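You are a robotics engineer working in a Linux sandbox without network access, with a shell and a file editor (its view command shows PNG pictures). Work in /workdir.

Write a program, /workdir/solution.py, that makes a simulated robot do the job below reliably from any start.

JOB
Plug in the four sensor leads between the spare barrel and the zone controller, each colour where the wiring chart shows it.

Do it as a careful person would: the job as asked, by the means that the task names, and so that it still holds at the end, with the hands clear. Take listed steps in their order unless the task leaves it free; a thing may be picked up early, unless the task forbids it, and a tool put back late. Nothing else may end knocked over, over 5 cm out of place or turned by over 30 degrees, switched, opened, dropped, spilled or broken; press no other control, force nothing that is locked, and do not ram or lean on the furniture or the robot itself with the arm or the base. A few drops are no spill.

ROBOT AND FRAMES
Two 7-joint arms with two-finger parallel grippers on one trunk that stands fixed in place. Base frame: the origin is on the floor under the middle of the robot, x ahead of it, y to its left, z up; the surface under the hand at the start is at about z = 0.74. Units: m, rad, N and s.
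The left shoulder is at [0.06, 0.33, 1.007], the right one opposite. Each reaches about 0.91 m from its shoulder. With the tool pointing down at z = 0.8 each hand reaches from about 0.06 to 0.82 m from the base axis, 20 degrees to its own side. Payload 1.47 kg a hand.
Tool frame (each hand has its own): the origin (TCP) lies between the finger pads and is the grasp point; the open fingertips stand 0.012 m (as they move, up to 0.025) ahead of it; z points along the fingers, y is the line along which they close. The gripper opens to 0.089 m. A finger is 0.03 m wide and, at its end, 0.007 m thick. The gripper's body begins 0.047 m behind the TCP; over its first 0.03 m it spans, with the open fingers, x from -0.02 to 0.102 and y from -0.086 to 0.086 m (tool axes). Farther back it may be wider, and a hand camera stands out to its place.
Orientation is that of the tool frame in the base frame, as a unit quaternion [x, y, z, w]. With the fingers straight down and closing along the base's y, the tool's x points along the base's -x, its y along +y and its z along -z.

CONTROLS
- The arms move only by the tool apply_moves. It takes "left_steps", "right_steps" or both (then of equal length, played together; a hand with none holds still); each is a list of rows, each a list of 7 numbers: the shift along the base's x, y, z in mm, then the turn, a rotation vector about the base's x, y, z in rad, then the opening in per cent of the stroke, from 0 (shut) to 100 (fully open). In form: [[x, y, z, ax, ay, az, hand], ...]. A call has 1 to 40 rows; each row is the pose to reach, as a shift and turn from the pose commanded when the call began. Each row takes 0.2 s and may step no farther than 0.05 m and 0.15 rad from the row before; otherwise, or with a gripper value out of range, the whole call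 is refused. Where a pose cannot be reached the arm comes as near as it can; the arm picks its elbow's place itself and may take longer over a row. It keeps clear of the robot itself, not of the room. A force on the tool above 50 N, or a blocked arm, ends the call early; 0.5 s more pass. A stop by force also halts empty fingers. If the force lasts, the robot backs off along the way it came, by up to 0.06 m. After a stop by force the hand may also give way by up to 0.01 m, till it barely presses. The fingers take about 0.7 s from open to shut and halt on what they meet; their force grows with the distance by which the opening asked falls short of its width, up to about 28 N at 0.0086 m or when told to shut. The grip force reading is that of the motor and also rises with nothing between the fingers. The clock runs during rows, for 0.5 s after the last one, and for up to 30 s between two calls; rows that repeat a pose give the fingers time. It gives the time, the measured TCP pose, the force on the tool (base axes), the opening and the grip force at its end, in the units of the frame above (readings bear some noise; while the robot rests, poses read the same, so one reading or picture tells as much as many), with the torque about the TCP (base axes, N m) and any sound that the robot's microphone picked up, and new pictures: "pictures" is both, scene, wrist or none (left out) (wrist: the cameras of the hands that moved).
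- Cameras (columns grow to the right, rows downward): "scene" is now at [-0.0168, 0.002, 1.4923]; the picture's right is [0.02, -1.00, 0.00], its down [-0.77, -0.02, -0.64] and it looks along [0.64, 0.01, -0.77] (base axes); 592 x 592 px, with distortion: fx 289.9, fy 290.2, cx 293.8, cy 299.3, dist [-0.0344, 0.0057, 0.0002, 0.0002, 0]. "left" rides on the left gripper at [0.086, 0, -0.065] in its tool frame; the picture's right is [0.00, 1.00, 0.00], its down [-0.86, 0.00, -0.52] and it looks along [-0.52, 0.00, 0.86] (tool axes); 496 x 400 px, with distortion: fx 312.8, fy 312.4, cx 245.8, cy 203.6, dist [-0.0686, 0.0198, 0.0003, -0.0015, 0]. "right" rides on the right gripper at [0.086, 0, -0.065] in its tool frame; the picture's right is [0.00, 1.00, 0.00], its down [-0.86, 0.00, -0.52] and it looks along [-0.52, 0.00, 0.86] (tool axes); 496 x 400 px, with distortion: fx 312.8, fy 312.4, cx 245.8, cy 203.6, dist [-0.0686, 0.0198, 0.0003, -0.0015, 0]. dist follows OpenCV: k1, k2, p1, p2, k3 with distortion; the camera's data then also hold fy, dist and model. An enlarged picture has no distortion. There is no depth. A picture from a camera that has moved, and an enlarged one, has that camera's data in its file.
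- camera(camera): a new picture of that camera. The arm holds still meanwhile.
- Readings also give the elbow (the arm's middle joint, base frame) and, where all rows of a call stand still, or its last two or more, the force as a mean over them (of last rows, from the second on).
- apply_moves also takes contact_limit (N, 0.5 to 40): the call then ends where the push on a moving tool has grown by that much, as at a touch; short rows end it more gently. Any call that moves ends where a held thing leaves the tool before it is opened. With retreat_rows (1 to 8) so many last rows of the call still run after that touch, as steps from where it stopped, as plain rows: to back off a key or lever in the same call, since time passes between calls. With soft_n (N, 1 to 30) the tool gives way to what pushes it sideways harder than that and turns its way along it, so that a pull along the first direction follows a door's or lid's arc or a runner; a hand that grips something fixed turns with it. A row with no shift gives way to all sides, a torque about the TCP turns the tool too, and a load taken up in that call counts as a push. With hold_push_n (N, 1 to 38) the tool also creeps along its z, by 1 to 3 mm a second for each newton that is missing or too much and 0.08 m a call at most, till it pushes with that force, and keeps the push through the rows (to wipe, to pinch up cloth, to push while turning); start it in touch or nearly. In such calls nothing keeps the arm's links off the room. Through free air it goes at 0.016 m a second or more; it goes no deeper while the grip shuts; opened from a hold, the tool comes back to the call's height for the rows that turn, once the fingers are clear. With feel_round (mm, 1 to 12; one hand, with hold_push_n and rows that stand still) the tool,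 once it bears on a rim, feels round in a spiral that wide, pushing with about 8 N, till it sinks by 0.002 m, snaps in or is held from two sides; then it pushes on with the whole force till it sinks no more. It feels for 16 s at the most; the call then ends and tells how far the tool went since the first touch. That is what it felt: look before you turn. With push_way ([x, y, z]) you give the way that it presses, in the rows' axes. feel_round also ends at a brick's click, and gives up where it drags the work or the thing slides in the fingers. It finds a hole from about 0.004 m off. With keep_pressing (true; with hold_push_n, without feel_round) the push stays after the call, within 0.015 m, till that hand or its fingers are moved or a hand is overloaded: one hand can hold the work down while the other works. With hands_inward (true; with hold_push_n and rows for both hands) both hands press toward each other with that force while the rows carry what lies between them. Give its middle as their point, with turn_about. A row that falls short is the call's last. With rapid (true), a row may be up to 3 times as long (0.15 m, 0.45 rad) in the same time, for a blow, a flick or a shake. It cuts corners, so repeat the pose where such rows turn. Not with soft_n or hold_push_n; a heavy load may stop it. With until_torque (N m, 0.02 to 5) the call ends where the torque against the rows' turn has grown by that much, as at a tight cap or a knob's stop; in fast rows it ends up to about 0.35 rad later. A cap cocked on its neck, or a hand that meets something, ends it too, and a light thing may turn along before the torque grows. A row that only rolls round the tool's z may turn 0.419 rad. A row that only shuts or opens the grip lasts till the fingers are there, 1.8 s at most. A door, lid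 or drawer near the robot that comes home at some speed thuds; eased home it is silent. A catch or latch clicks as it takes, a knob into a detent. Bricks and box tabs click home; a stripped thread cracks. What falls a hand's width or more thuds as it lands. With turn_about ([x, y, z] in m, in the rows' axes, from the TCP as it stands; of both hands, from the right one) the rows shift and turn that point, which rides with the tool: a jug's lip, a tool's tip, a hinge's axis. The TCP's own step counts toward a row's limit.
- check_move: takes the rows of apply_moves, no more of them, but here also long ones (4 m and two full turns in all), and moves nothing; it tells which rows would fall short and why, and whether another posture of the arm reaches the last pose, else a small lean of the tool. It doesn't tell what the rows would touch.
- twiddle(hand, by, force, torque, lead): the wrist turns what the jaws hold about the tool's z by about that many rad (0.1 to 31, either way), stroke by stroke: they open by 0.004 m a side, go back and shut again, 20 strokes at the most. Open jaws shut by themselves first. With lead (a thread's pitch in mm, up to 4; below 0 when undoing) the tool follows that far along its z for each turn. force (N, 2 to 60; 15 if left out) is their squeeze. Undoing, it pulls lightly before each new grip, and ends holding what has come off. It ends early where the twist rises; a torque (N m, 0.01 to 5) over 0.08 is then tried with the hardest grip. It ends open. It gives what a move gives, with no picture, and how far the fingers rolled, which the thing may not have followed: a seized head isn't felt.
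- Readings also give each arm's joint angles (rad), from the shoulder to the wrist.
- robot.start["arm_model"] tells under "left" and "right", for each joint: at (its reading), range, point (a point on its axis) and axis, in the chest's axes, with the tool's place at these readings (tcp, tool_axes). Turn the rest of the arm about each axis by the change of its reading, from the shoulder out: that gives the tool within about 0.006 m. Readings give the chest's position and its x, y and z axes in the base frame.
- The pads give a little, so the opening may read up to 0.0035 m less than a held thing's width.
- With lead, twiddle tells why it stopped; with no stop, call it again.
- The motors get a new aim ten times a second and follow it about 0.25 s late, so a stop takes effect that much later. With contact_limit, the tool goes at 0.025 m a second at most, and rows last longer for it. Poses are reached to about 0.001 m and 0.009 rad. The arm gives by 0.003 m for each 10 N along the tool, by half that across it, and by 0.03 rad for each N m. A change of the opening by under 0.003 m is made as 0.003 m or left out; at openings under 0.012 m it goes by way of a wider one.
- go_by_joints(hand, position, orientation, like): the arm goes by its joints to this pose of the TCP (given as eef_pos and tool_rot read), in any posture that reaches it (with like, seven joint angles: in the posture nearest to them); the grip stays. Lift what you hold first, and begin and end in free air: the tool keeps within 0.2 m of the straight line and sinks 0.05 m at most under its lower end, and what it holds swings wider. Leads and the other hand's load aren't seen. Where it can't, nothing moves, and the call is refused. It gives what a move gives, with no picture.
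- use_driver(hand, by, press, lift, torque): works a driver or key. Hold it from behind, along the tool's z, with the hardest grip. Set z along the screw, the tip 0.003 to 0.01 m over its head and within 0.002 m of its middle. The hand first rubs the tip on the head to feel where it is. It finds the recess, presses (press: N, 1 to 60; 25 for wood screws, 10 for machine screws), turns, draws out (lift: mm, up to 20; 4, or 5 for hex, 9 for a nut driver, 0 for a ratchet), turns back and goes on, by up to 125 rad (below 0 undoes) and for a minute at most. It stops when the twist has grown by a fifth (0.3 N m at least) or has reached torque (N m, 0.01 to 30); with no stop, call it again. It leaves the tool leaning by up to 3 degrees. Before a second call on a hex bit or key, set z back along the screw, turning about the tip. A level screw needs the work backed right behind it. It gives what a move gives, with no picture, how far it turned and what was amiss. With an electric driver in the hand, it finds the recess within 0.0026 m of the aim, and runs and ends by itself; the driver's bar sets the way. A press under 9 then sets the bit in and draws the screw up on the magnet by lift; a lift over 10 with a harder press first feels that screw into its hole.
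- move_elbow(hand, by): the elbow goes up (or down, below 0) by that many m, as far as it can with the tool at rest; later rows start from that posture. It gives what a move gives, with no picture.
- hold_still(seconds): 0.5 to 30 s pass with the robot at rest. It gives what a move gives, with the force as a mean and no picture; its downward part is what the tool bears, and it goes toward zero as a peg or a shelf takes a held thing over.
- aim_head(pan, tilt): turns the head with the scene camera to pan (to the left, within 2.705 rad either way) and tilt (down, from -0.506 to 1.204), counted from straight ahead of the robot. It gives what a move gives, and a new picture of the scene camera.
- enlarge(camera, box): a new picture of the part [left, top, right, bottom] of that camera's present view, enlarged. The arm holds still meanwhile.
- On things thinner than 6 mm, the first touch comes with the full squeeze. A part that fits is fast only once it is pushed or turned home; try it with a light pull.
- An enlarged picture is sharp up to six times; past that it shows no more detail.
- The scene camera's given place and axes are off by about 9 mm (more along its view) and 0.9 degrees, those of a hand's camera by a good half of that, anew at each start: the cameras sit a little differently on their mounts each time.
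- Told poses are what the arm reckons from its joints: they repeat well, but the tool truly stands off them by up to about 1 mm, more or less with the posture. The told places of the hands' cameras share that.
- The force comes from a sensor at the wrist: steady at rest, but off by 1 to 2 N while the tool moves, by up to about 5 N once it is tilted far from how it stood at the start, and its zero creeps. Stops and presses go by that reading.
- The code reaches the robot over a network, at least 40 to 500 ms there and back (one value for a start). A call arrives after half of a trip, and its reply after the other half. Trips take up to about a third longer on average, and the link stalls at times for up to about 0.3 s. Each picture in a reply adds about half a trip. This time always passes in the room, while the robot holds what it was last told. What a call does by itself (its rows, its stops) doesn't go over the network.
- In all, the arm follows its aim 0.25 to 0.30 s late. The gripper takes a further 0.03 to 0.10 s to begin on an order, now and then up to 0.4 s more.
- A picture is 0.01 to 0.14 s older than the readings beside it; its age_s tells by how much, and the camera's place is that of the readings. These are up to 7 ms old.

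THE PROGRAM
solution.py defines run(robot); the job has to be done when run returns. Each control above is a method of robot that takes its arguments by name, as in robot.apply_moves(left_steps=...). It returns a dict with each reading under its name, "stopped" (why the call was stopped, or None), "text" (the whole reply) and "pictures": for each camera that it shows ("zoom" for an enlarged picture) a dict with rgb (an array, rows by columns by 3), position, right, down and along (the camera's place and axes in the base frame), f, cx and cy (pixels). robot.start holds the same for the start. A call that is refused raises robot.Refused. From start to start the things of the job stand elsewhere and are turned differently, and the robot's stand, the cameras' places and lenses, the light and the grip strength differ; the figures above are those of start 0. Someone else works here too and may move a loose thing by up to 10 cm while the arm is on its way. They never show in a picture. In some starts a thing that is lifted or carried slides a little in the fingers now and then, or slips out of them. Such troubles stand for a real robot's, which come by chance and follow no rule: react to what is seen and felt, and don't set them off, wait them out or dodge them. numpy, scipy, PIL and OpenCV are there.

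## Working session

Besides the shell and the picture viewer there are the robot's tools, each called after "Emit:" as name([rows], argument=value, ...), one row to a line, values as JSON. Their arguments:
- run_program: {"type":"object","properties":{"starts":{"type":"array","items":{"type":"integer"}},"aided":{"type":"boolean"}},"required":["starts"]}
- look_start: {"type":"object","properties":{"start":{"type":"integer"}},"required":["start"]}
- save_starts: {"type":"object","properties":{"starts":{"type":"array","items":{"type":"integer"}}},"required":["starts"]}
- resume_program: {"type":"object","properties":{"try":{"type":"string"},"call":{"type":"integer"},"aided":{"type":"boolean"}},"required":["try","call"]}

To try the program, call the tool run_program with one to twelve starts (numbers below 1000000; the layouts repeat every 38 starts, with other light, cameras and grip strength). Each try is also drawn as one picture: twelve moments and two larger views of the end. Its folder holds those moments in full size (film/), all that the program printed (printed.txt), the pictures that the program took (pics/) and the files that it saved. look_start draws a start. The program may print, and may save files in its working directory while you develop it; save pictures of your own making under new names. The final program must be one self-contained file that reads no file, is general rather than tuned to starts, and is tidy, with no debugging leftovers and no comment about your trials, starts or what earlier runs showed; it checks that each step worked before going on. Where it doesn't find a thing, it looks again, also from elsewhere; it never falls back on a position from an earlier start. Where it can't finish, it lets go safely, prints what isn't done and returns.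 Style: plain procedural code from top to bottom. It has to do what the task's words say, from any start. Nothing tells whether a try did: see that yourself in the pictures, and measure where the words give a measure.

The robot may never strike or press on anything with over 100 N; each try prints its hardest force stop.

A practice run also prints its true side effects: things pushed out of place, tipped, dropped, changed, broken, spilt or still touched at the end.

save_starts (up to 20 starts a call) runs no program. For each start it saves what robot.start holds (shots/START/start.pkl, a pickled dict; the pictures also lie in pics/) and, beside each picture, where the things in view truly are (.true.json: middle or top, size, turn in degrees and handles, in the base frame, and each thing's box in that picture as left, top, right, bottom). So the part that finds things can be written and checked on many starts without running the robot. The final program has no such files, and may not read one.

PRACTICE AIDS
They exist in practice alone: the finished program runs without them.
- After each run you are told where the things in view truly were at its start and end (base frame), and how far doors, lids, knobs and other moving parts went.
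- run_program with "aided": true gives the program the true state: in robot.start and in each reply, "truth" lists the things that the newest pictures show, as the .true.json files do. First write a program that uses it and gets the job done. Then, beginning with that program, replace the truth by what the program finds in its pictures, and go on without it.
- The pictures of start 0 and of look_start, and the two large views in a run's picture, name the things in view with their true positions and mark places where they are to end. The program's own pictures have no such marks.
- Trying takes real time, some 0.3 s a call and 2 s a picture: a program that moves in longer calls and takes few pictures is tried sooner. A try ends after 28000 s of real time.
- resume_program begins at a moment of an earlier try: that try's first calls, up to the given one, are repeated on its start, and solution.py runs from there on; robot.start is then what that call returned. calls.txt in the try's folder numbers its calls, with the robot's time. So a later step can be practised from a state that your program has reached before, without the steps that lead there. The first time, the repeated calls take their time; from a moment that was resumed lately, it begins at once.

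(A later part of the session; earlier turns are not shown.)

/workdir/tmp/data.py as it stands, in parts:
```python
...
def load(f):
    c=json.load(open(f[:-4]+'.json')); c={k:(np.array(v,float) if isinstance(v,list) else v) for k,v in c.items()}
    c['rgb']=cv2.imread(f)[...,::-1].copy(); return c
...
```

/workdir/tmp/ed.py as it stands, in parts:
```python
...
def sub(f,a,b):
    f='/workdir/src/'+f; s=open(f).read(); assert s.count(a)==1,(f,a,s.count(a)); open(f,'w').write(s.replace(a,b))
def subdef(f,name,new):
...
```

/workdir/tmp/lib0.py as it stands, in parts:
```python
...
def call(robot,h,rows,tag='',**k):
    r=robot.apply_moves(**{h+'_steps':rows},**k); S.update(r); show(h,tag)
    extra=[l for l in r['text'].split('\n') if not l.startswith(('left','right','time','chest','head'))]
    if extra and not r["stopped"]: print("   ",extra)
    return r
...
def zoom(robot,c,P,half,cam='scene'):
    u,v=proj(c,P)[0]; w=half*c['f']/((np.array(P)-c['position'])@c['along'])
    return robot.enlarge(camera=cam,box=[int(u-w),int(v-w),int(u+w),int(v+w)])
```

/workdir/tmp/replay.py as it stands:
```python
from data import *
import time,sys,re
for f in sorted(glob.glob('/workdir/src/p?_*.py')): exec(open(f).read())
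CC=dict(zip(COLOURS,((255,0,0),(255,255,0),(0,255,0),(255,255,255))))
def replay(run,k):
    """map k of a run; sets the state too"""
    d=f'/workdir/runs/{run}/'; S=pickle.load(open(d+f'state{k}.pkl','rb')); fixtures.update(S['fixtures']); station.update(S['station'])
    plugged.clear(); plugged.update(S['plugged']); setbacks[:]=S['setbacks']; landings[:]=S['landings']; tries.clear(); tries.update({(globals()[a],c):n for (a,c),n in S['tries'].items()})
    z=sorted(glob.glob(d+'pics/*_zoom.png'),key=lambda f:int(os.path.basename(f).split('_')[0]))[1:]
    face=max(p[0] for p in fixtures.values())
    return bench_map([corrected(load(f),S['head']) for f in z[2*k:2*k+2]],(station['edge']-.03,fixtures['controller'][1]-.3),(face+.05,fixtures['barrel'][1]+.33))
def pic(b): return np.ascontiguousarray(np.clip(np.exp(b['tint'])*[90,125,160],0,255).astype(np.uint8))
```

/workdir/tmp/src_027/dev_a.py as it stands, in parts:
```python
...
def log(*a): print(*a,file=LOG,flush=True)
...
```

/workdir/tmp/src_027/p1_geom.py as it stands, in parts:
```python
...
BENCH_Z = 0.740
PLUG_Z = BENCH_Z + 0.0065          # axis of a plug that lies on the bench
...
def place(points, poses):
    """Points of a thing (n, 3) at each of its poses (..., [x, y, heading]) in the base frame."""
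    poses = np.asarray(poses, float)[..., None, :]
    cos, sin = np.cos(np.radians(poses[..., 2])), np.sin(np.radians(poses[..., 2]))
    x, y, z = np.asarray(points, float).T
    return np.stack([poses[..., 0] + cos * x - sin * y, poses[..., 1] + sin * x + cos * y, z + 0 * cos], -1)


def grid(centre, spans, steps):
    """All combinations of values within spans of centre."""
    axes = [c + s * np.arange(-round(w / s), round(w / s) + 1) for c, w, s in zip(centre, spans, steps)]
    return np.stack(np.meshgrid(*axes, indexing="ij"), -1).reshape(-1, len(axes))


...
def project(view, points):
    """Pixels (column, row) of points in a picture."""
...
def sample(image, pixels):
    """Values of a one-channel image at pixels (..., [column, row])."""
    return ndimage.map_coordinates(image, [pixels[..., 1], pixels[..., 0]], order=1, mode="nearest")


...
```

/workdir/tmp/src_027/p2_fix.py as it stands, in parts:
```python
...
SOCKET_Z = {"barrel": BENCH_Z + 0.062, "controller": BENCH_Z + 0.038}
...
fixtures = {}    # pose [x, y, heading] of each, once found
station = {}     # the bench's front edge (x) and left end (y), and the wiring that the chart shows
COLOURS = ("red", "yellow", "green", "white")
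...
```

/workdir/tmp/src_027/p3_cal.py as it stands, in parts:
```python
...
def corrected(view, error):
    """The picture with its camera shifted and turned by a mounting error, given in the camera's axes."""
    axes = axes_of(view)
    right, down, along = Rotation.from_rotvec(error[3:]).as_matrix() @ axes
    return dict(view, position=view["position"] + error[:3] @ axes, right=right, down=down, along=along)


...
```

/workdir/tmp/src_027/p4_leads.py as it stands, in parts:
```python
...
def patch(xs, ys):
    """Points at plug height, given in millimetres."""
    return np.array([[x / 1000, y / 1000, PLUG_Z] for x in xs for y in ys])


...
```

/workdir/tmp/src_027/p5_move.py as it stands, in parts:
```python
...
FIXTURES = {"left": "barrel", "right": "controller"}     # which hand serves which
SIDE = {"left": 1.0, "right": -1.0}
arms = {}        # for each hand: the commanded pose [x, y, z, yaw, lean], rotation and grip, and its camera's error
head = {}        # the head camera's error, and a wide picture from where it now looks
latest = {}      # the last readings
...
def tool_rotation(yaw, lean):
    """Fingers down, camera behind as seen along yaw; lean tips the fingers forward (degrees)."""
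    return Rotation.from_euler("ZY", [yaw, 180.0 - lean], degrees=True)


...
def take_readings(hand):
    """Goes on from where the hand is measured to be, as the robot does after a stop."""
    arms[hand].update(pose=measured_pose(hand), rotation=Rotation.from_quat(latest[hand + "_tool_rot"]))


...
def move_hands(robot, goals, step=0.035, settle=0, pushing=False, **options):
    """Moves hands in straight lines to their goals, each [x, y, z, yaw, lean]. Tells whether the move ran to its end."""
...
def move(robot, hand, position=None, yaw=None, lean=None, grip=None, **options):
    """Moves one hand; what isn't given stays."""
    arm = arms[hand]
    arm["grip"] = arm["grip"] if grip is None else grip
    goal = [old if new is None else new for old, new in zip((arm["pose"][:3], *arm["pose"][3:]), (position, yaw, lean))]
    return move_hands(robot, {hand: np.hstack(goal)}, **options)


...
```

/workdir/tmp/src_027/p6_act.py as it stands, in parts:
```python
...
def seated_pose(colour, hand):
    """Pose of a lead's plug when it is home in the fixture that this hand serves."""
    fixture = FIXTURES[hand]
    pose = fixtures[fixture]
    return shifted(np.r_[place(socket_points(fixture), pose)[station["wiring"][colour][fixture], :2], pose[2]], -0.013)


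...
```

```bash
cd /workdir; cat runs/028_start0/log.txt runs/028_start28/log.txt
```

```text
[0.852, -1.206, -0.71, 2.34, -0.681, 1.833, -2.794] [0.763, -1.134, -0.696, 2.351, -0.635, 1.77, -2.862]
0.767 -85 0.42j1, 7 a 0.42would m 0.42would m 0.42would m 0.42j1, 7 a 0.28j2, 7 a 0.26j2, 7 a
0.767 -70 0.51j1 at i 0.76is stre 0.73is stre 0.73is stre 0.40j1, 2,  0.29j2, 7 a 0.27j2, 7 a
0.767 -55 0.59j1 at i 0.76is stre 0.73is stre 0.73is stre 0.38j2, 7 a 0.30j2, 7 a 0.29j2, 7 a
0.767 -40 0.67j1 at i 0.76is stre 0.73is stre 0.73is stre 0.36j2, 7 a 0.31j2, 7 a 0.30j2, 7 a
0.767 -25 0.73j1 at i 0.76is stre 0.73is stre 0.73is stre 0.37j2, 7 a 0.34j2, 7 a 0.32j2, 7 a
0.767 -10 0.73j7 at i 0.76j1 at i 0.73is stre 0.73is stre 0.37j2, 7 a 0.34j2, 7 a 0.34j2, 7 a
0.767 10 0.73j7 at i 0.76is stre 0.73is stre 0.42j2, 7 a 0.37j2, 7 a 0.36j2, 7 a 0.34j2, 7 a
1.09 -85 0.48j1, 7 a 0.68is stre 0.65is stre 0.65is stre 0.42j1, 7 a 0.29j1, 7 a 0.25j1, 7 a
1.09 -70 0.53j1, 7 a 0.68is stre 0.65is stre 0.65is stre 0.39j1, 7 a 0.30j1, 7 a 0.26j1, 7 a
1.09 -55 0.56j1 at i 0.68is stre 0.65is stre 0.65is stre 0.37j1, 7 a 0.31j1, 7 a 0.29j1, 7 a
1.09 -40 0.62j1 at i 0.67is stre 0.65is stre 0.65is stre 0.36would m 0.32would m 0.30would m
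1.09 -25 0.65j1, 7 a 0.68is stre 0.65is stre 0.65is stre 0.36would m 0.33would m 0.33would m
1.09 -10 0.65j7 at i 0.68is stre 0.65is stre 0.65is stre 0.36would m 0.34would m 0.34would m
1.09 10 0.65j7 at i 0.68is stre 0.65is stre 0.42j7 at i 0.38would m 0.35would m 0.34would m
near -60 0.24would meet the robot's 0.24would meet the robot's 0.24would meet the robot's 0.24would meet the robot's 0.26j2, 7 at its end (1 is 0.22j2, 7 at its end (1 is 0.21j2, 7 at its end (1 is
near -30 0.18would meet the robot's 0.16j4 at its end (1 is at 0.16j4 at its end (1 is at 0.16j4 at its end (1 is at 0.27j2, 7 at its end (1 is 0.26j2, 7 at its end (1 is 0.25j2, 7 at its end (1 is
near 0 0.16j4 at its end (1 is at 0.18would meet the robot's 0.16j4 at its end (1 is at 0.16j4 at its end (1 is at 0.28j2, 7 at its end (1 is 0.28j2, 7 at its end (1 is 0.28j2, 7 at its end (1 is
near 25 0.16j4 at its end (1 is at 0.16j4 at its end (1 is at 0.16j4 at its end (1 is at 0.30j2, 7 at its end (1 is 0.29j2, 7 at its end (1 is 0.29j2, 7 at its end (1 is 0.29j2, 7 at its end (1 is
[0.763, -1.136, -0.696, 2.351, -0.634, 1.772, -2.866] [0.906, -1.246, -0.714, 2.334, -0.705, 1.873, -2.756]
right [  0.553   0.101 -90.   ] [4.19e-01 9.20e-02 2.70e+02] direct (array([  0.38,   0.2 ,   0.91, 192.86,   4.29]), 'joint 2, 7 at its end (1 ') 8lj2,  9lj2,  11lj2,  12lj2,  14lj2,  15lj2,  | 8lj2,  9lj2,  11lj2,  12lj2,  14lj2,  15lj2,  | 10s
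right [ 3.88e-01 -1.14e-01 -3.03e+02] [ 0.514 -0.121 73.   ] direct (array([ 0.51, -0.12,  0.85, 73.  ,  6.  ]), 'the arm would meet the ot') 8lmeet 10lmeet 11lmeet 13rj2,  14rj2,  15rj2,  | 8lmeet 10rj2,  11rj2,  13rj2,  14rj2,  15rj2,  | 16s
right [  0.5     0.138 -88.   ] [3.74e-01 1.42e-01 2.83e+02] direct (array([  0.36,   0.22,   0.9 , 212.25,   4.5 ]), 'joint 2, 7 at its end (1 ') 9lj2,  11lj2,  12lj2,  13lj2,  15lj2,  16lj2,  | 9lj2,  11lj2,  12lj2,  13lj2,  15lj2,  16lj2,  | 11s
right [ 4.19e-01 -5.90e-02 -3.24e+02] [ 0.566 -0.072 55.   ] direct (array([ 0.57, -0.07,  0.85, 55.  ,  6.  ]), 'joint 1 at its end (1 is ') 8lj1 a 10lmeet 11lmeet 13lmeet 14rj2,  16rj2,  | 8lmeet 10lmeet 11rj2,  13rj2,  14rj2,  16rj2,  | 17s
right [ 4.21e-01  1.62e-01 -2.94e+02] [ 0.56   0.211 74.   ] direct (array([ 3.8000e-01, -7.0000e-02,  9.6000e-01, -1.8375e+02,  3.7500e+00]), 'joint 2, 7 at its end (1 ') 8rj2,  10rj2,  12rj2,  14rj2,  16rj2,  18rj2,  | 8rj2,  10rj2,  12rj2,  14rj2,  16rj2,  18rj2,  | 12s
right [  0.403  -0.189 -25.   ] [  0.539  -0.166 -63.   ] direct (array([  0.54,  -0.17,   0.85, -63.  ,   6.  ]), 'joint 1 at its end (1 is ') 11lj1 a 13lj1 a 14lj1 a 16lj1 a 17lj1 a 18lj1 a | 11lj1 a 13lj1 a 14lj1 a 16lj1 a 17lj1 a 18lj1 a | 6s
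right [ 4.00e-01 -2.70e-02 -2.86e+02] [ 5.64e-01 -4.50e-02  9.00e+01] direct (array([ 5.6e-01, -4.0e-02,  7.7e-01,  9.0e+01,  6.0e+00]), 'the arm would meet the ot') 8lmeet 10lmeet 12rj2,  13rj2,  15rj2,  16rj2,  | 8lmeet 10rj2,  12rj2,  13rj2,  15rj2,  16rj2,  | 14s
left [3.02e-01 1.25e-01 2.67e+02] [  0.428   0.134 -99.   ] direct (array([  0.3 ,   0.22,   0.94, 190.71,   4.29]), 'joint 2, 7 at its end (1 ') 9lj2,  11lj2,  12lj2,  13lj2,  14lj2,  16lj2,  | 9lj2,  11lj2,  12lj2,  13lj2,  14lj2,  16lj2,  | 13s
right [ 5.97e-01  1.10e-02 -6.20e+01] [ 4.34e-01 -1.00e-02  3.02e+02] direct (array([3.8000e-01, 1.7000e-01, 9.2000e-01, 1.8875e+02, 3.7500e+00]), 'joint 2, 7 at its end (1 ') 7lj2,  8lj2,  10lj2,  11lj2,  12lj2,  14lj2,  | 7lj2,  8lj2,  10lj2,  11lj2,  12lj2,  14lj2,  | 9s
right [  0.563   0.088 -86.   ] [4.08e-01 6.70e-02 2.73e+02] direct (array([3.80e-01, 1.80e-01, 9.10e-01, 1.95e+02, 4.29e+00]), 'joint 2, 7 at its end (1 ') 8lj2,  10lj2,  11lj2,  12lj2,  14lj2,  15lj2,  | 8lj2,  10lj2,  11lj2,  12lj2,  14lj2,  15lj2,  | 10s
left [3.82e-01 9.20e-02 2.96e+02] [  0.513   0.087 -85.   ] direct (array([  0.35,   0.23,   0.96, 185.  ,   3.75]), 'joint 2, 7 at its end (1 ') 9lj2,  11lj2,  12lj2,  14lj2,  15lj2,  17lj2,  | 9lj2,  11lj2,  12lj2,  14lj2,  15lj2,  17lj2,  | 13s
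left [3.73e-01 1.04e-01 3.19e+02] [  0.512   0.128 -55.   ] direct (array([  0.35,   0.24,   0.96, 199.38,   3.75]), 'joint 2, 7 at its end (1 ') 8lj2,  10lj2,  11lj2,  12lj2,  14lj2,  15lj2,  | 8lj2,  10lj2,  11lj2,  12lj2,  14lj2,  15lj2,  | 16s
right [  0.445   0.142 -81.   ] [3.03e-01 9.80e-02 2.79e+02] direct (array([  0.3 ,   0.2 ,   0.91, 199.29,   4.29]), 'joint 2, 7 at its end (1 ') 8lj2,  9lj2,  10lj2,  11lj2,  13lj2,  14lj2,  | 8lj2,  9lj2,  10lj2,  11lj2,  13lj2,  14lj2,  | 10s
left [ 6.00e-01 -2.40e-02  1.23e+02] [ 4.86e-01 -7.10e-02 -2.37e+02] direct (array([ 4.500e-01, -1.400e-01,  8.800e-01, -1.975e+02,  5.000e+00]), 'joint 2, 7 at its end (1 ') 10rj2,  12rj2,  13rj2,  15rj2,  16rj2,  18rj2,  | 10rj2,  12rj2,  13rj2,  15rj2,  16rj2,  18rj2,  | 10s
left [ 5.84e-01 -6.60e-02  8.00e+01] [ 4.21e-01 -4.10e-02 -2.79e+02] direct (array([ 3.9000e-01, -1.6000e-01,  9.1000e-01, -1.9929e+02,  4.2900e+00]), 'joint 2, 7 at its end (1 ') 8rj2,  9rj2,  10rj2,  12rj2,  13rj2,  15rj2,  | 8rj2,  9rj2,  10rj2,  12rj2,  13rj2,  15rj2,  | 12s
left [3.92e-01 1.22e-01 2.91e+02] [  0.513   0.103 -88.   ] direct (array([  0.36,   0.25,   0.96, 181.88,   3.75]), 'joint 2, 7 at its end (1 ') 10lj2,  11lj2,  13lj2,  14lj2,  16lj2,  17lj2,  | 10lj2,  11lj2,  13lj2,  14lj2,  16lj2,  17lj2,  | 15s
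right [  0.412   0.113 -75.   ] [2.60e-01 5.40e-02 2.86e+02] direct (array([2.700e-01, 1.600e-01, 9.000e-01, 2.145e+02, 4.500e+00]), 'joint 2, 7 at its end (1 ') 8lj2,  9lj2,  10lj2,  11lj2,  12lj2,  14lj2,  | 8lj2,  9lj2,  10lj2,  11lj2,  12lj2,  14lj2,  | 12s
right [ 3.49e-01 -1.05e-01 -2.75e+02] [  0.499  -0.144 102.   ] direct (array([  0.5 ,  -0.14,   0.77, 102.  ,   6.  ]), 'the arm would meet the ot') 8lmeet 10lmeet 11rj2,  12rj2,  14rj2,  15rj2,  | 8lmeet 10lmeet 11rj2,  12rj2,  14rj2,  15rj2,  | 15s
```

```bash
cd /workdir
cat tmp/t_look.py; awk '/^3 call/,/^5 call/' runs/027_start5/log.txt | cut -c1-200;  awk '/^6 call/,/^11 call/' runs/027_start5/log.txt | cut -c1-200; echo; awk '/^5 call/,/^6 call/' runs/027_start17/log.txt | cut -c1-200; awk '/^7 call/,/^8 call/' runs/027_start17/log.txt | cut -c1-200;  awk '/^11 call/,/^12 call/' runs/027_start17/log.txt | cut -c1-200; echo;  awk '/^11 call/,/^13 call/' runs/027_start0/log.txt | cut -c1-200
```

```text
from replay import *
# hand pictures of given (run, step): all hand pictures between the zooms of step k and k+1
def handpics(run,k):
    d=f'/workdir/runs/{run}/'; fs=sorted(glob.glob(d+'pics/*.png'),key=lambda f:int(os.path.basename(f).split('_')[0]))
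    z=[i for i,f in enumerate(fs) if 'zoom' in f][1:]
    return fs[z[2*k+1]+1:z[2*k+2]] if 2*k+2<len(z) else fs[z[2*k+1]+1:]
if __name__=='__main__':
    ims=[]
    for a in sys.argv[1:]:
        run,k=a.split(':'); k=int(k); f=handpics(run,k)[-1]; v=load(f); im=v['rgb'].copy()
        cv2.putText(im,a+' '+os.path.basename(f),(5,20),0,.6,(255,255,255),2); ims.append(im); print(a,[os.path.basename(x) for x in handpics(run,k)])
    tile(ims,3,'a.png')
3 call 131 gL 1.44 left (0.584 0.305 250) (0.480 0.060 1) (0.539 0.395 170)
  FAILED look_closely
  FAILED take
    139 by joints left []
4 call 141 gL 1.67 left (0.589 0.321 74) (0.554 -0.064 1) (0.529 0.276 4)
    149 l  [0.5928, 0.3026, 0.7655] 70 0 -0 o 0.0037 
    152 l cont6 [0.5496, 0.0239, 1.1281] 23 0 -0 o 0.003  left hand out of reach, approached as far as the arm can: row 12 (row 12: joint 1 at its end (1 is at the shoulder); short by 0.011 m and 0.03
    162 by joints left []
5 call 164 rC 1.70 right(0.412 0.077 -77) left(0.369 0.068 283) (0.532 0.117 -77)
6 call 222 gL 1.77 left (0.589 0.321 60) (0.457 0.002 1) (0.574 0.321 -20)
    227 l cont3 [0.5931, 0.3134, 0.7782] 59 0 -1 o 0.0215  STOP row 6 
  FAILED lower
  FAILED take
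7 call 233 gL 1.82 left (0.574 0.294 67) (0.461 0.041 1) (0.424 0.339 7)
    240 l cont3 [0.5936, 0.3126, 0.78] 58 -0 0 o 0.0215  STOP row 4 
  FAILED lower
  FAILED take
    246 by joints left []
8 call 248 gL 2.07 left (0.571 0.288 256) (0.421 -0.011 1) (0.496 0.288 166)
    255 l  [0.5764, 0.2844, 0.7662] -102 -0 -0 o 0.0033 
    259 l  [0.4664, 0.1695, 0.9812] 166 -0 -0 o 0.003 
    260 l  [0.4961, 0.2893, 0.8057] 166 -0 -0 o 0.003 
9 call 269 gC 0.88 left(0.391 0.229 40) right(0.497 0.124 -102) (0.371 0.219 40)
  FAILED look_closely
  FAILED take
10 call 275 gC 1.23 left(0.391 0.229 40) right(0.497 0.124 -102) (0.371 0.219 40)
  FAILED look_closely
  FAILED take
11 call 281 gC 1.27 left(0.408 0.246 234) right(0.497 0.124 -102) (0.408 0.276 234)

5 call 160 gC 2.16 right(0.318 0.222 -290) left(0.347 0.088 90) (0.218 0.092 -290)
    166 r cont3 [0.3232, 0.2214, 0.7672] 68 -6 0 o 0.0223  STOP row 10
    167 r  [0.3232, 0.2214, 0.7673] 68 -6 0 o 0.0127 
    174 l cont3 [0.3524, 0.0895, 0.7703] 90 -6 -0 o 0.0217  STOP row 10
  FAILED lower
  FAILED take
    180 by joints left []
    189 r  [0.3023, -0.4116, 1.0386] -27 -0 -0 o 0.0223  right hand out of reach, approached as far as the arm can: row 18 (row 18: joint 3, 7 at its end (1 is at the shoulder); short by 0.012 m and 0
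    191 by joints right []
6 call 193 rC 2.22 right(0.309 0.129 -114) left(0.256 0.141 255) (0.379 0.129 -114)
7 call 253 gC 1.98 right(0.319 0.225 -295) left(0.345 0.087 90) (0.219 0.085 -295)
    260 r  [0.3241, 0.2247, 0.767] 63 -6 0 o 0.0127 
  FAILED look_closely
  FAILED take
    268 by joints left []
    277 r  [0.3017, -0.4126, 1.039] -27 -1 0 o 0.0217  right hand out of reach, approached as far as the arm can: row 18 (row 18: joint 3, 7 at its end (1 is at the shoulder); short by 0.012 m and 0.1
    279 by joints right []
8 call 281 gL 2.13 right (0.208 -0.008 -245) (0.333 0.253 1) (0.253 -0.038 -195)
11 call 380 yC 0.86 right(0.318 -0.116 -280) left(0.352 -0.098 92) (0.228 -0.126 -280)
    387 r  [0.3214, -0.1144, 0.7672] 77 -6 -0 o 0.0127 
  FAILED look_closely
  FAILED take
12 call 404 yL 1.40 left (0.252 -0.328 -64) (0.350 0.348 1) (0.327 0.017 -4)

11 call 382 gR 1.41 left (0.634 0.381 0)
    383 l  [0.6044, 0.3798, 0.8499] -0 -20 0 o 0.0 
    386 l cont3 [0.6346, 0.3797, 0.7716] 0 -20 0 o 0.0  STOP row 10
  FAILED lower
    387 l  [0.6292, 0.3798, 0.8497] -0 -20 0 o 0.0 
12 call 392 gR 1.63 left (0.629 0.361 0)
    393 l  [0.5993, 0.3614, 0.8494] -0 -20 0 o 0.0 
    398 l  [0.5539, 0.3614, 0.85] -0 -20 0 o 0.0 
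13 call 403 gL 1.24 left (0.563 0.395 25) (0.467 0.046 1) (0.383 0.350 15)
```

View /workdir/runs/027_start5/maps.png

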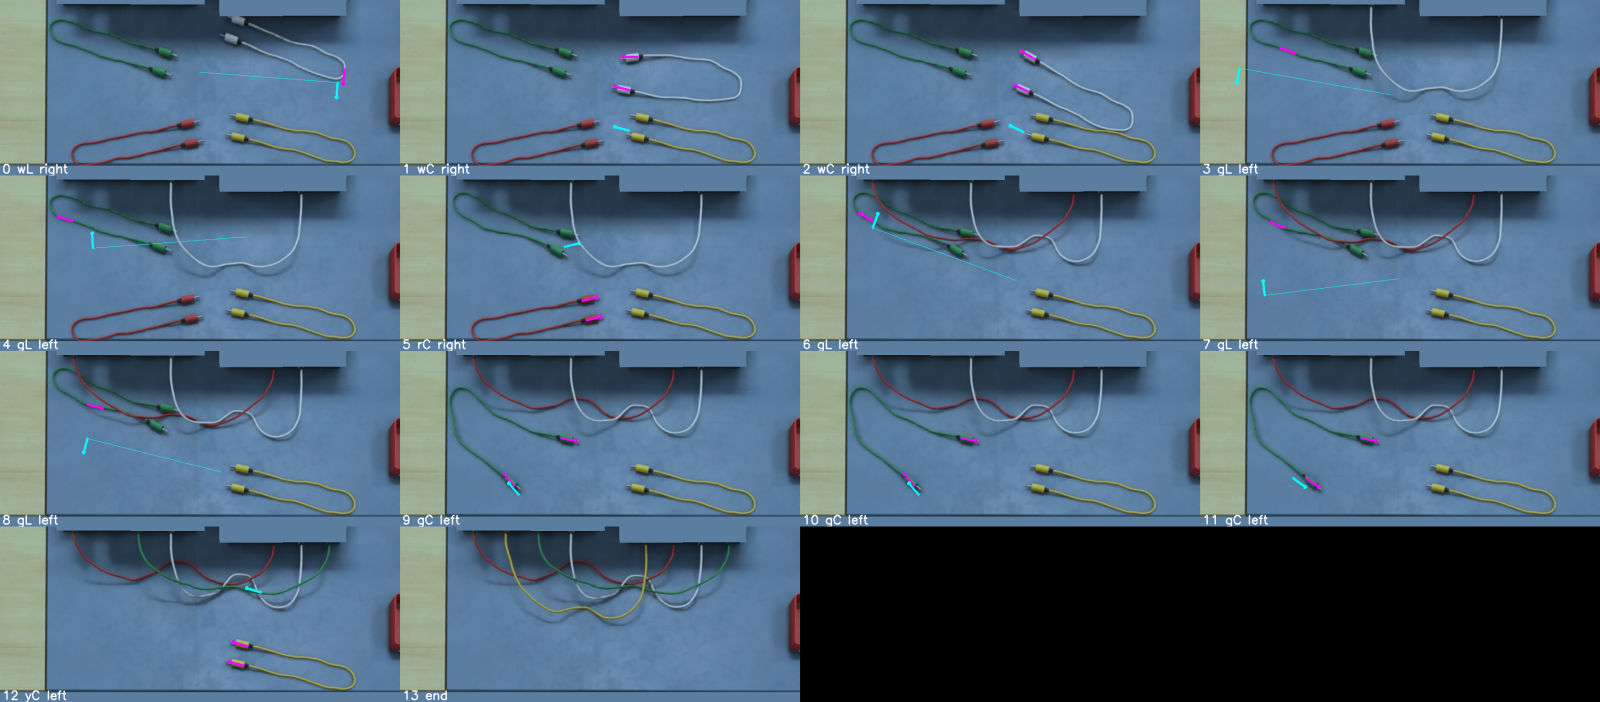

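```bash
cd /workdir/tmp && cat replay.py; cat > t_sock.py <<'E'
from replay import *
import sys
def zooms(run):
    d=f'/workdir/runs/{run}/'; fs=sorted(glob.glob(d+'pics/*zoom.png'),key=lambda f:int(os.path.basename(f).split('_')[0]))
    return fs[1:]
def score(view, colour, hand):
    points = patch((-12, -9, -6), (-11, -3, 0, 3, 11)) + [0, 0, SOCKET_Z[FIXTURES[hand]] - PLUG_Z]
    pixels = project(view, place(points, grid(seated_pose(colour, hand), (0, 0.004, 0), (1, 0.001, 1))))
    shades = np.stack([sample(np.log(view["rgb"][..., c] + 10.0), pixels) for c in range(3)], -1).reshape(-1, 3, 5, 3).mean(1)
    return (shades[:, 1:4, None] - shades[:, None, [0, 4]]).max(-1).min((1, 2)).max()
ims=[]
for run in sorted(glob.glob('/workdir/runs/027_*')):
    run=os.path.basename(run); Z=zooms(run); n=len(Z)//2
    out=[]
    for k in (0,n-1):
        st=pickle.load(open(f'/workdir/runs/{run}/state{k}.pkl','rb')); fixtures.update(st['fixtures']); station.update(st['station'])
        V={'right':corrected(load(Z[2*k]),st['head']),'left':corrected(load(Z[2*k+1]),st['head'])}
        out.append(' '.join('%.2f'%score(V[h],c,h) for h in SIDE for c in COLOURS))
        if k:
            row=[]
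            for h in SIDE:
                for c in COLOURS:
                    p=project(V[h],np.r_[seated_pose(c,h)[:2],SOCKET_Z[FIXTURES[h]]]).astype(int)
                    row.append(cv2.resize(cv2.getRectSubPix(V[h]['rgb'],(50,50),tuple(map(float,p))),None,fx=2.4,fy=2.4))
            ims.append(np.hstack(row))
    print(run,' | '.join(out))
cv2.imwrite('a.png',np.vstack(ims)[...,::-1])
E
python3 t_sock.py
```

```text
from data import *
import time,sys,re
for f in sorted(glob.glob('/workdir/src/p?_*.py')): exec(open(f).read())
CC=dict(zip(COLOURS,((255,0,0),(255,255,0),(0,255,0),(255,255,255))))
def replay(run,k):
    """map k of a run; sets the state too"""
    d=f'/workdir/runs/{run}/'; S=pickle.load(open(d+f'state{k}.pkl','rb')); fixtures.update(S['fixtures']); station.update(S['station'])
    plugged.clear(); plugged.update(S['plugged']); setbacks[:]=S['setbacks']; landings[:]=S['landings']; tries.clear(); tries.update({(globals()[a],c):n for (a,c),n in S['tries'].items()})
    z=sorted(glob.glob(d+'pics/*_zoom.png'),key=lambda f:int(os.path.basename(f).split('_')[0]))[1:]
    face=max(p[0] for p in fixtures.values())
    return bench_map([corrected(load(f),S['head']) for f in z[2*k:2*k+2]],(station['edge']-.03,fixtures['controller'][1]-.3),(face+.05,fixtures['barrel'][1]+.33))
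def pic(b): return np.ascontiguousarray(np.clip(np.exp(b['tint'])*[90,125,160],0,255).astype(np.uint8))
027_start0 0.10 -0.14 -0.04 -0.06 0.00 0.01 -0.00 0.01 | 1.32 1.44 -0.05 1.54 1.40 1.67 -0.00 1.57
027_start11 0.01 -0.02 0.01 -0.09 0.01 0.01 -0.01 -0.00 | 0.03 0.87 0.65 -0.03 1.32 1.61 1.08 0.01
027_start17 0.02 -0.00 0.01 -0.02 0.00 0.02 0.01 0.02 | 1.31 -0.01 0.81 1.52 1.41 0.04 1.11 1.74
027_start2 0.01 -0.01 0.01 -0.00 -0.01 -0.00 0.02 0.00 | 1.19 1.18 0.63 1.26 1.40 1.62 1.02 1.66
027_start24 0.03 -0.04 0.02 0.02 0.03 0.03 0.03 -0.02 | 1.18 1.26 0.75 1.50 1.45 1.66 1.08 1.65
027_start28 -0.04 -0.07 0.04 -0.09 0.00 0.00 0.02 0.00 | 1.23 1.18 0.87 1.53 1.33 1.58 1.00 1.59
027_start29 0.02 0.02 -0.09 -0.05 0.00 0.02 0.00 0.01 | 0.65 0.81 -0.11 1.34 1.31 1.64 0.02 1.57
027_start4 0.04 0.04 0.01 -0.07 0.01 -0.00 0.01 -0.00 | 0.85 0.91 0.58 1.02 1.33 1.58 0.95 1.55
027_start5 -0.04 -0.04 0.03 -0.16 0.02 0.01 -0.01 0.00 | 1.20 1.20 0.85 1.36 1.27 1.65 0.87 1.51
027_start7 0.03 -0.09 -0.02 0.13 -0.00 0.01 0.02 -0.01 | 1.28 1.45 0.92 1.61 1.47 1.69 1.10 1.70
```

View /workdir/tmp/a.png

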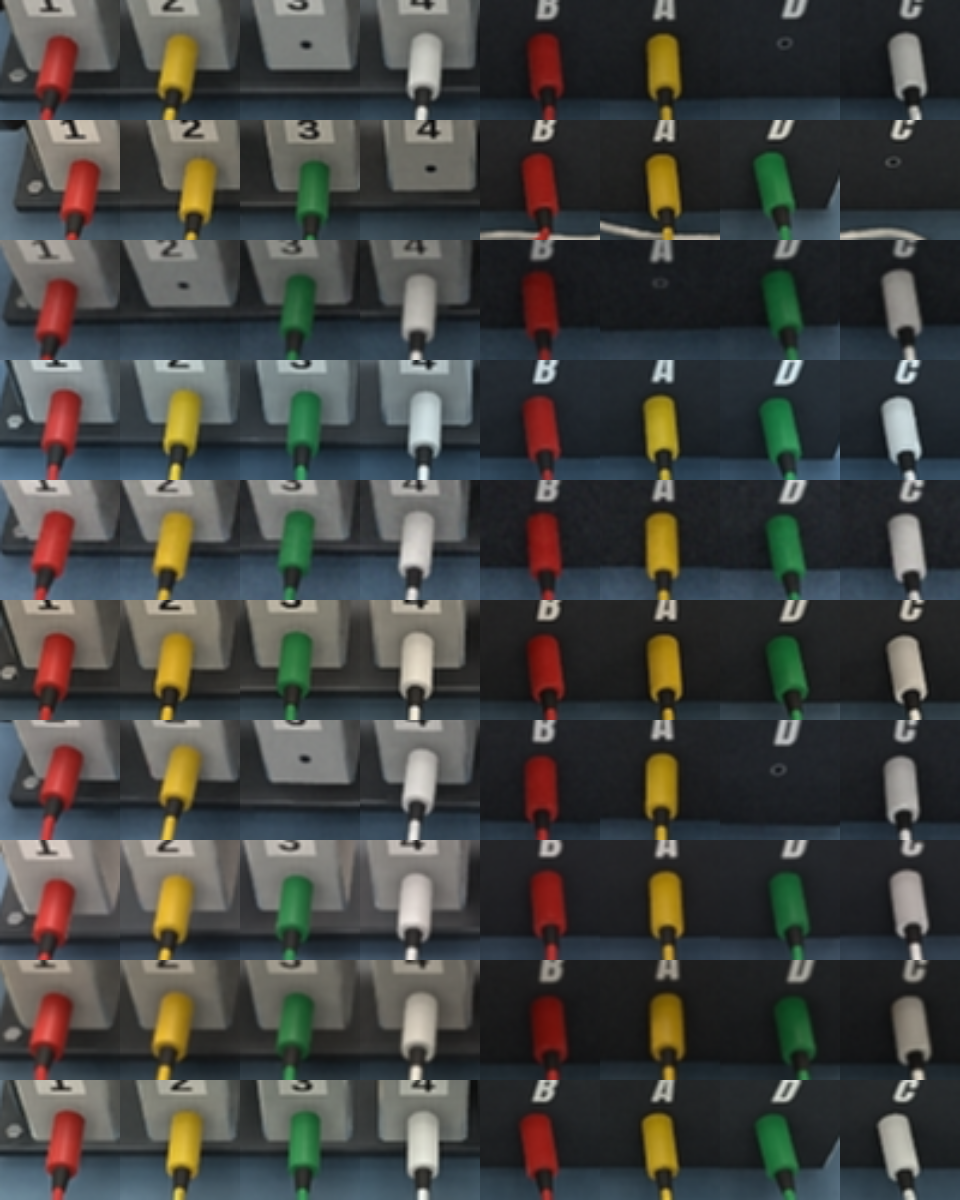

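```bash
cd /workdir/tmp && cat ed.py && cat t_plan.py && cat > e1.py <<'E'
from ed import *
# ---- moving
sub('p5_move.py','''arms = {}        # for each hand''','''PARKED = {hand: np.array([0.30, 0.46 * side, BENCH_Z + 0.31, 0.0, 6.0]) for hand, side in SIDE.items()}
arms = {}        # for each hand''')
subdef('p5_move.py','park','''def way_between(start, goal):
    """The two legs from one pose to another. A long turn is over after the first, well away from the goal."""
    share = 1.0 if abs(goal[3] - start[3]) > 90 else 0.55
    return [start + [0.55, 0.55, 0.55, share, 1.0] * (goal - start), goal]


def rehearse(robot, legs):
    """Tells whether the arms can make these moves, each (hand, pose), one after the other. The hands' lean stays."""
    rows, changes = {hand + "_steps": [] for hand in SIDE}, {hand: np.zeros(5) for hand in SIDE}
    for moving, pose in legs:
        changes[moving] = pose - arms[moving]["pose"]
        for hand, change in changes.items():
            rows[hand + "_steps"].append([*(1000 * change[:3]).tolist(), 0.0, 0.0, float(np.radians(change[3])), arms[hand]["grip"]])
    return "fall short" not in robot.check_move(**rows)["text"]


def park(robot, hands=tuple(SIDE)):
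    """Takes the hands up and aside, out of the head camera's way."""
    away = {hand: PARKED[hand] for hand in hands if np.linalg.norm(arms[hand]["pose"][:3] - PARKED[hand][:3]) > 0.005}
    if not away:
        return
    move_hands(robot, {hand: way_between(spot, arms[hand]["pose"])[0] for hand, spot in away.items()}, step=0.025)
    move_hands(robot, away)
    for hand, spot in away.items():
        joints = np.array(latest[hand + "_joint angles"])
        usual = arms[hand].setdefault("parked", joints)
        if np.linalg.norm(arms[hand]["pose"][:3] - spot[:3]) > 0.005 or abs(joints - usual).max() > 0.25:
            move(robot, hand, [*arms[hand]["pose"][:2], spot[2]])
            try:
                latest.update(robot.go_by_joints(hand=hand, position=spot[:3].tolist(), like=usual.tolist(),
                                                 orientation=tool_rotation(*spot[3:]).as_quat().tolist()))
            except robot.Refused:
                move_hands(robot, {hand: spot})
            else:
                arms[hand]["pose"] = spot
                take_readings(hand)
''')
E
grep -n "fall short\|would" /workdir/runs/026_start13/*.txt | head -3
```

```text
import re
def sub(f,a,b):
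    f='/workdir/src/'+f; s=open(f).read(); assert s.count(a)==1,(f,a,s.count(a)); open(f,'w').write(s.replace(a,b))
def subdef(f,name,new):
    f='/workdir/src/'+f; s=open(f).read(); m=re.search(r'^def %s\(.*?(?=^\n\n(?:def |#)|\Z)'%name,s,re.S|re.M); assert m,name
    open(f,'w').write(s[:m.start()]+(new.strip('\n')+'\n' if new else '')+s[m.end()+(0 if new else 2):])
from replay import *
WIR={'red': {'barrel': 0, 'controller': 1}, 'yellow': {'barrel': 1, 'controller': 0}, 'green': {'barrel': 2, 'controller': 3}, 'white': {'barrel': 3, 'controller': 2}}
def smap(s):
    if ':' in s:
        run,k=s.split(':'); station['end']=9; d=f'/workdir/runs/{run}/'; S=pickle.load(open(d+f'state{k}.pkl','rb'))
        station['end']=S['station'].get('end') or find_end(corrected(load(d+'pics/003_scene.png'),S['head']),S['fixtures']['barrel'])
        return replay(run,int(k))
    s=int(s); plugged.clear(); tries.clear(); setbacks.clear(); landings.clear(); station['wiring']=WIR
    if s<24: P=pics(s); v=load(P['scene']); V=[load(P['tl']),load(P['tr'])]
    else: v=load(f'../shots/{s}/pics/000_scene.png'); V=[v]
    c,_=find_fixture(v,'controller'); fixtures['controller']=c*[1,1,0]; fixtures['barrel']=c*[1,1,0]+[0,.342,0]
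    station['edge']=find_edge(v,c); station['end']=find_end(v,fixtures['barrel'])
    return bench_map(V,c[:2]+[-.36,-.30],c[:2]+[.05,.67])
def drawplan(im,b,P):
    def arrow(p,col,n=30):
        q=cells(b,place(patch((0,n),(0,)),p[:3])).astype(int); cv2.arrowedLine(im,tuple(map(int,q[0])),tuple(map(int,q[1])),col,3)
    line=lambda p,q,col,w: cv2.line(im,*[tuple(map(int,cells(b,x))) for x in (p,q)],col,w)
    c,a,A=P
    if a is None: return 'NONE'
    if a.__name__=='connect':
        for g in A[1].values(): arrow(g,(255,0,255))
        if len(A[1])>1: W=waiting_spot(list(A[1])[0],A[1])[1]; arrow(W,CC[A[0]]); line(W,list(A[1].values())[0],CC[A[0]],1)
    elif a.__name__=='lay_anew': arrow(A[2],(255,0,255)); arrow(A[5],(0,255,255)); line(A[4],A[5],CC[A[0]],2)
    elif a.__name__=='rake': arrow(A[2],(255,128,0))
    return '%s%s%.2f'%(A[0][0],a.__name__[0].upper(),c)
if __name__=='__main__':
  ims=[]; _pf=plan_for; seen={}
  def plan_for(b,c,*a):
      r=_pf(b,c,*a)
      if all(b[k].any() for k in COLOURS): seen[c]=r
      return r
  import replay as R; R.plan_for=plan_for
  for s in sys.argv[1:]:
    b=smap(s); im=pic(b); seen.clear()
    t=time.time(); P=next_plan(b,set(plugged)); out=[drawplan(im if c==P[2][0] else im.copy(),b,p) for c,p in seen.items()]
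    print(s,drawplan(im,b,P),'|',*out,'%.1fs'%(time.time()-t))
    im=np.ascontiguousarray(im[::-1,::-1][40:,40:-40]); cv2.putText(im,s[-8:],(5,im.shape[0]-6),0,1.1,(255,0,0),2); ims.append(im)
  tile(ims,4,'a.png',.45)
```

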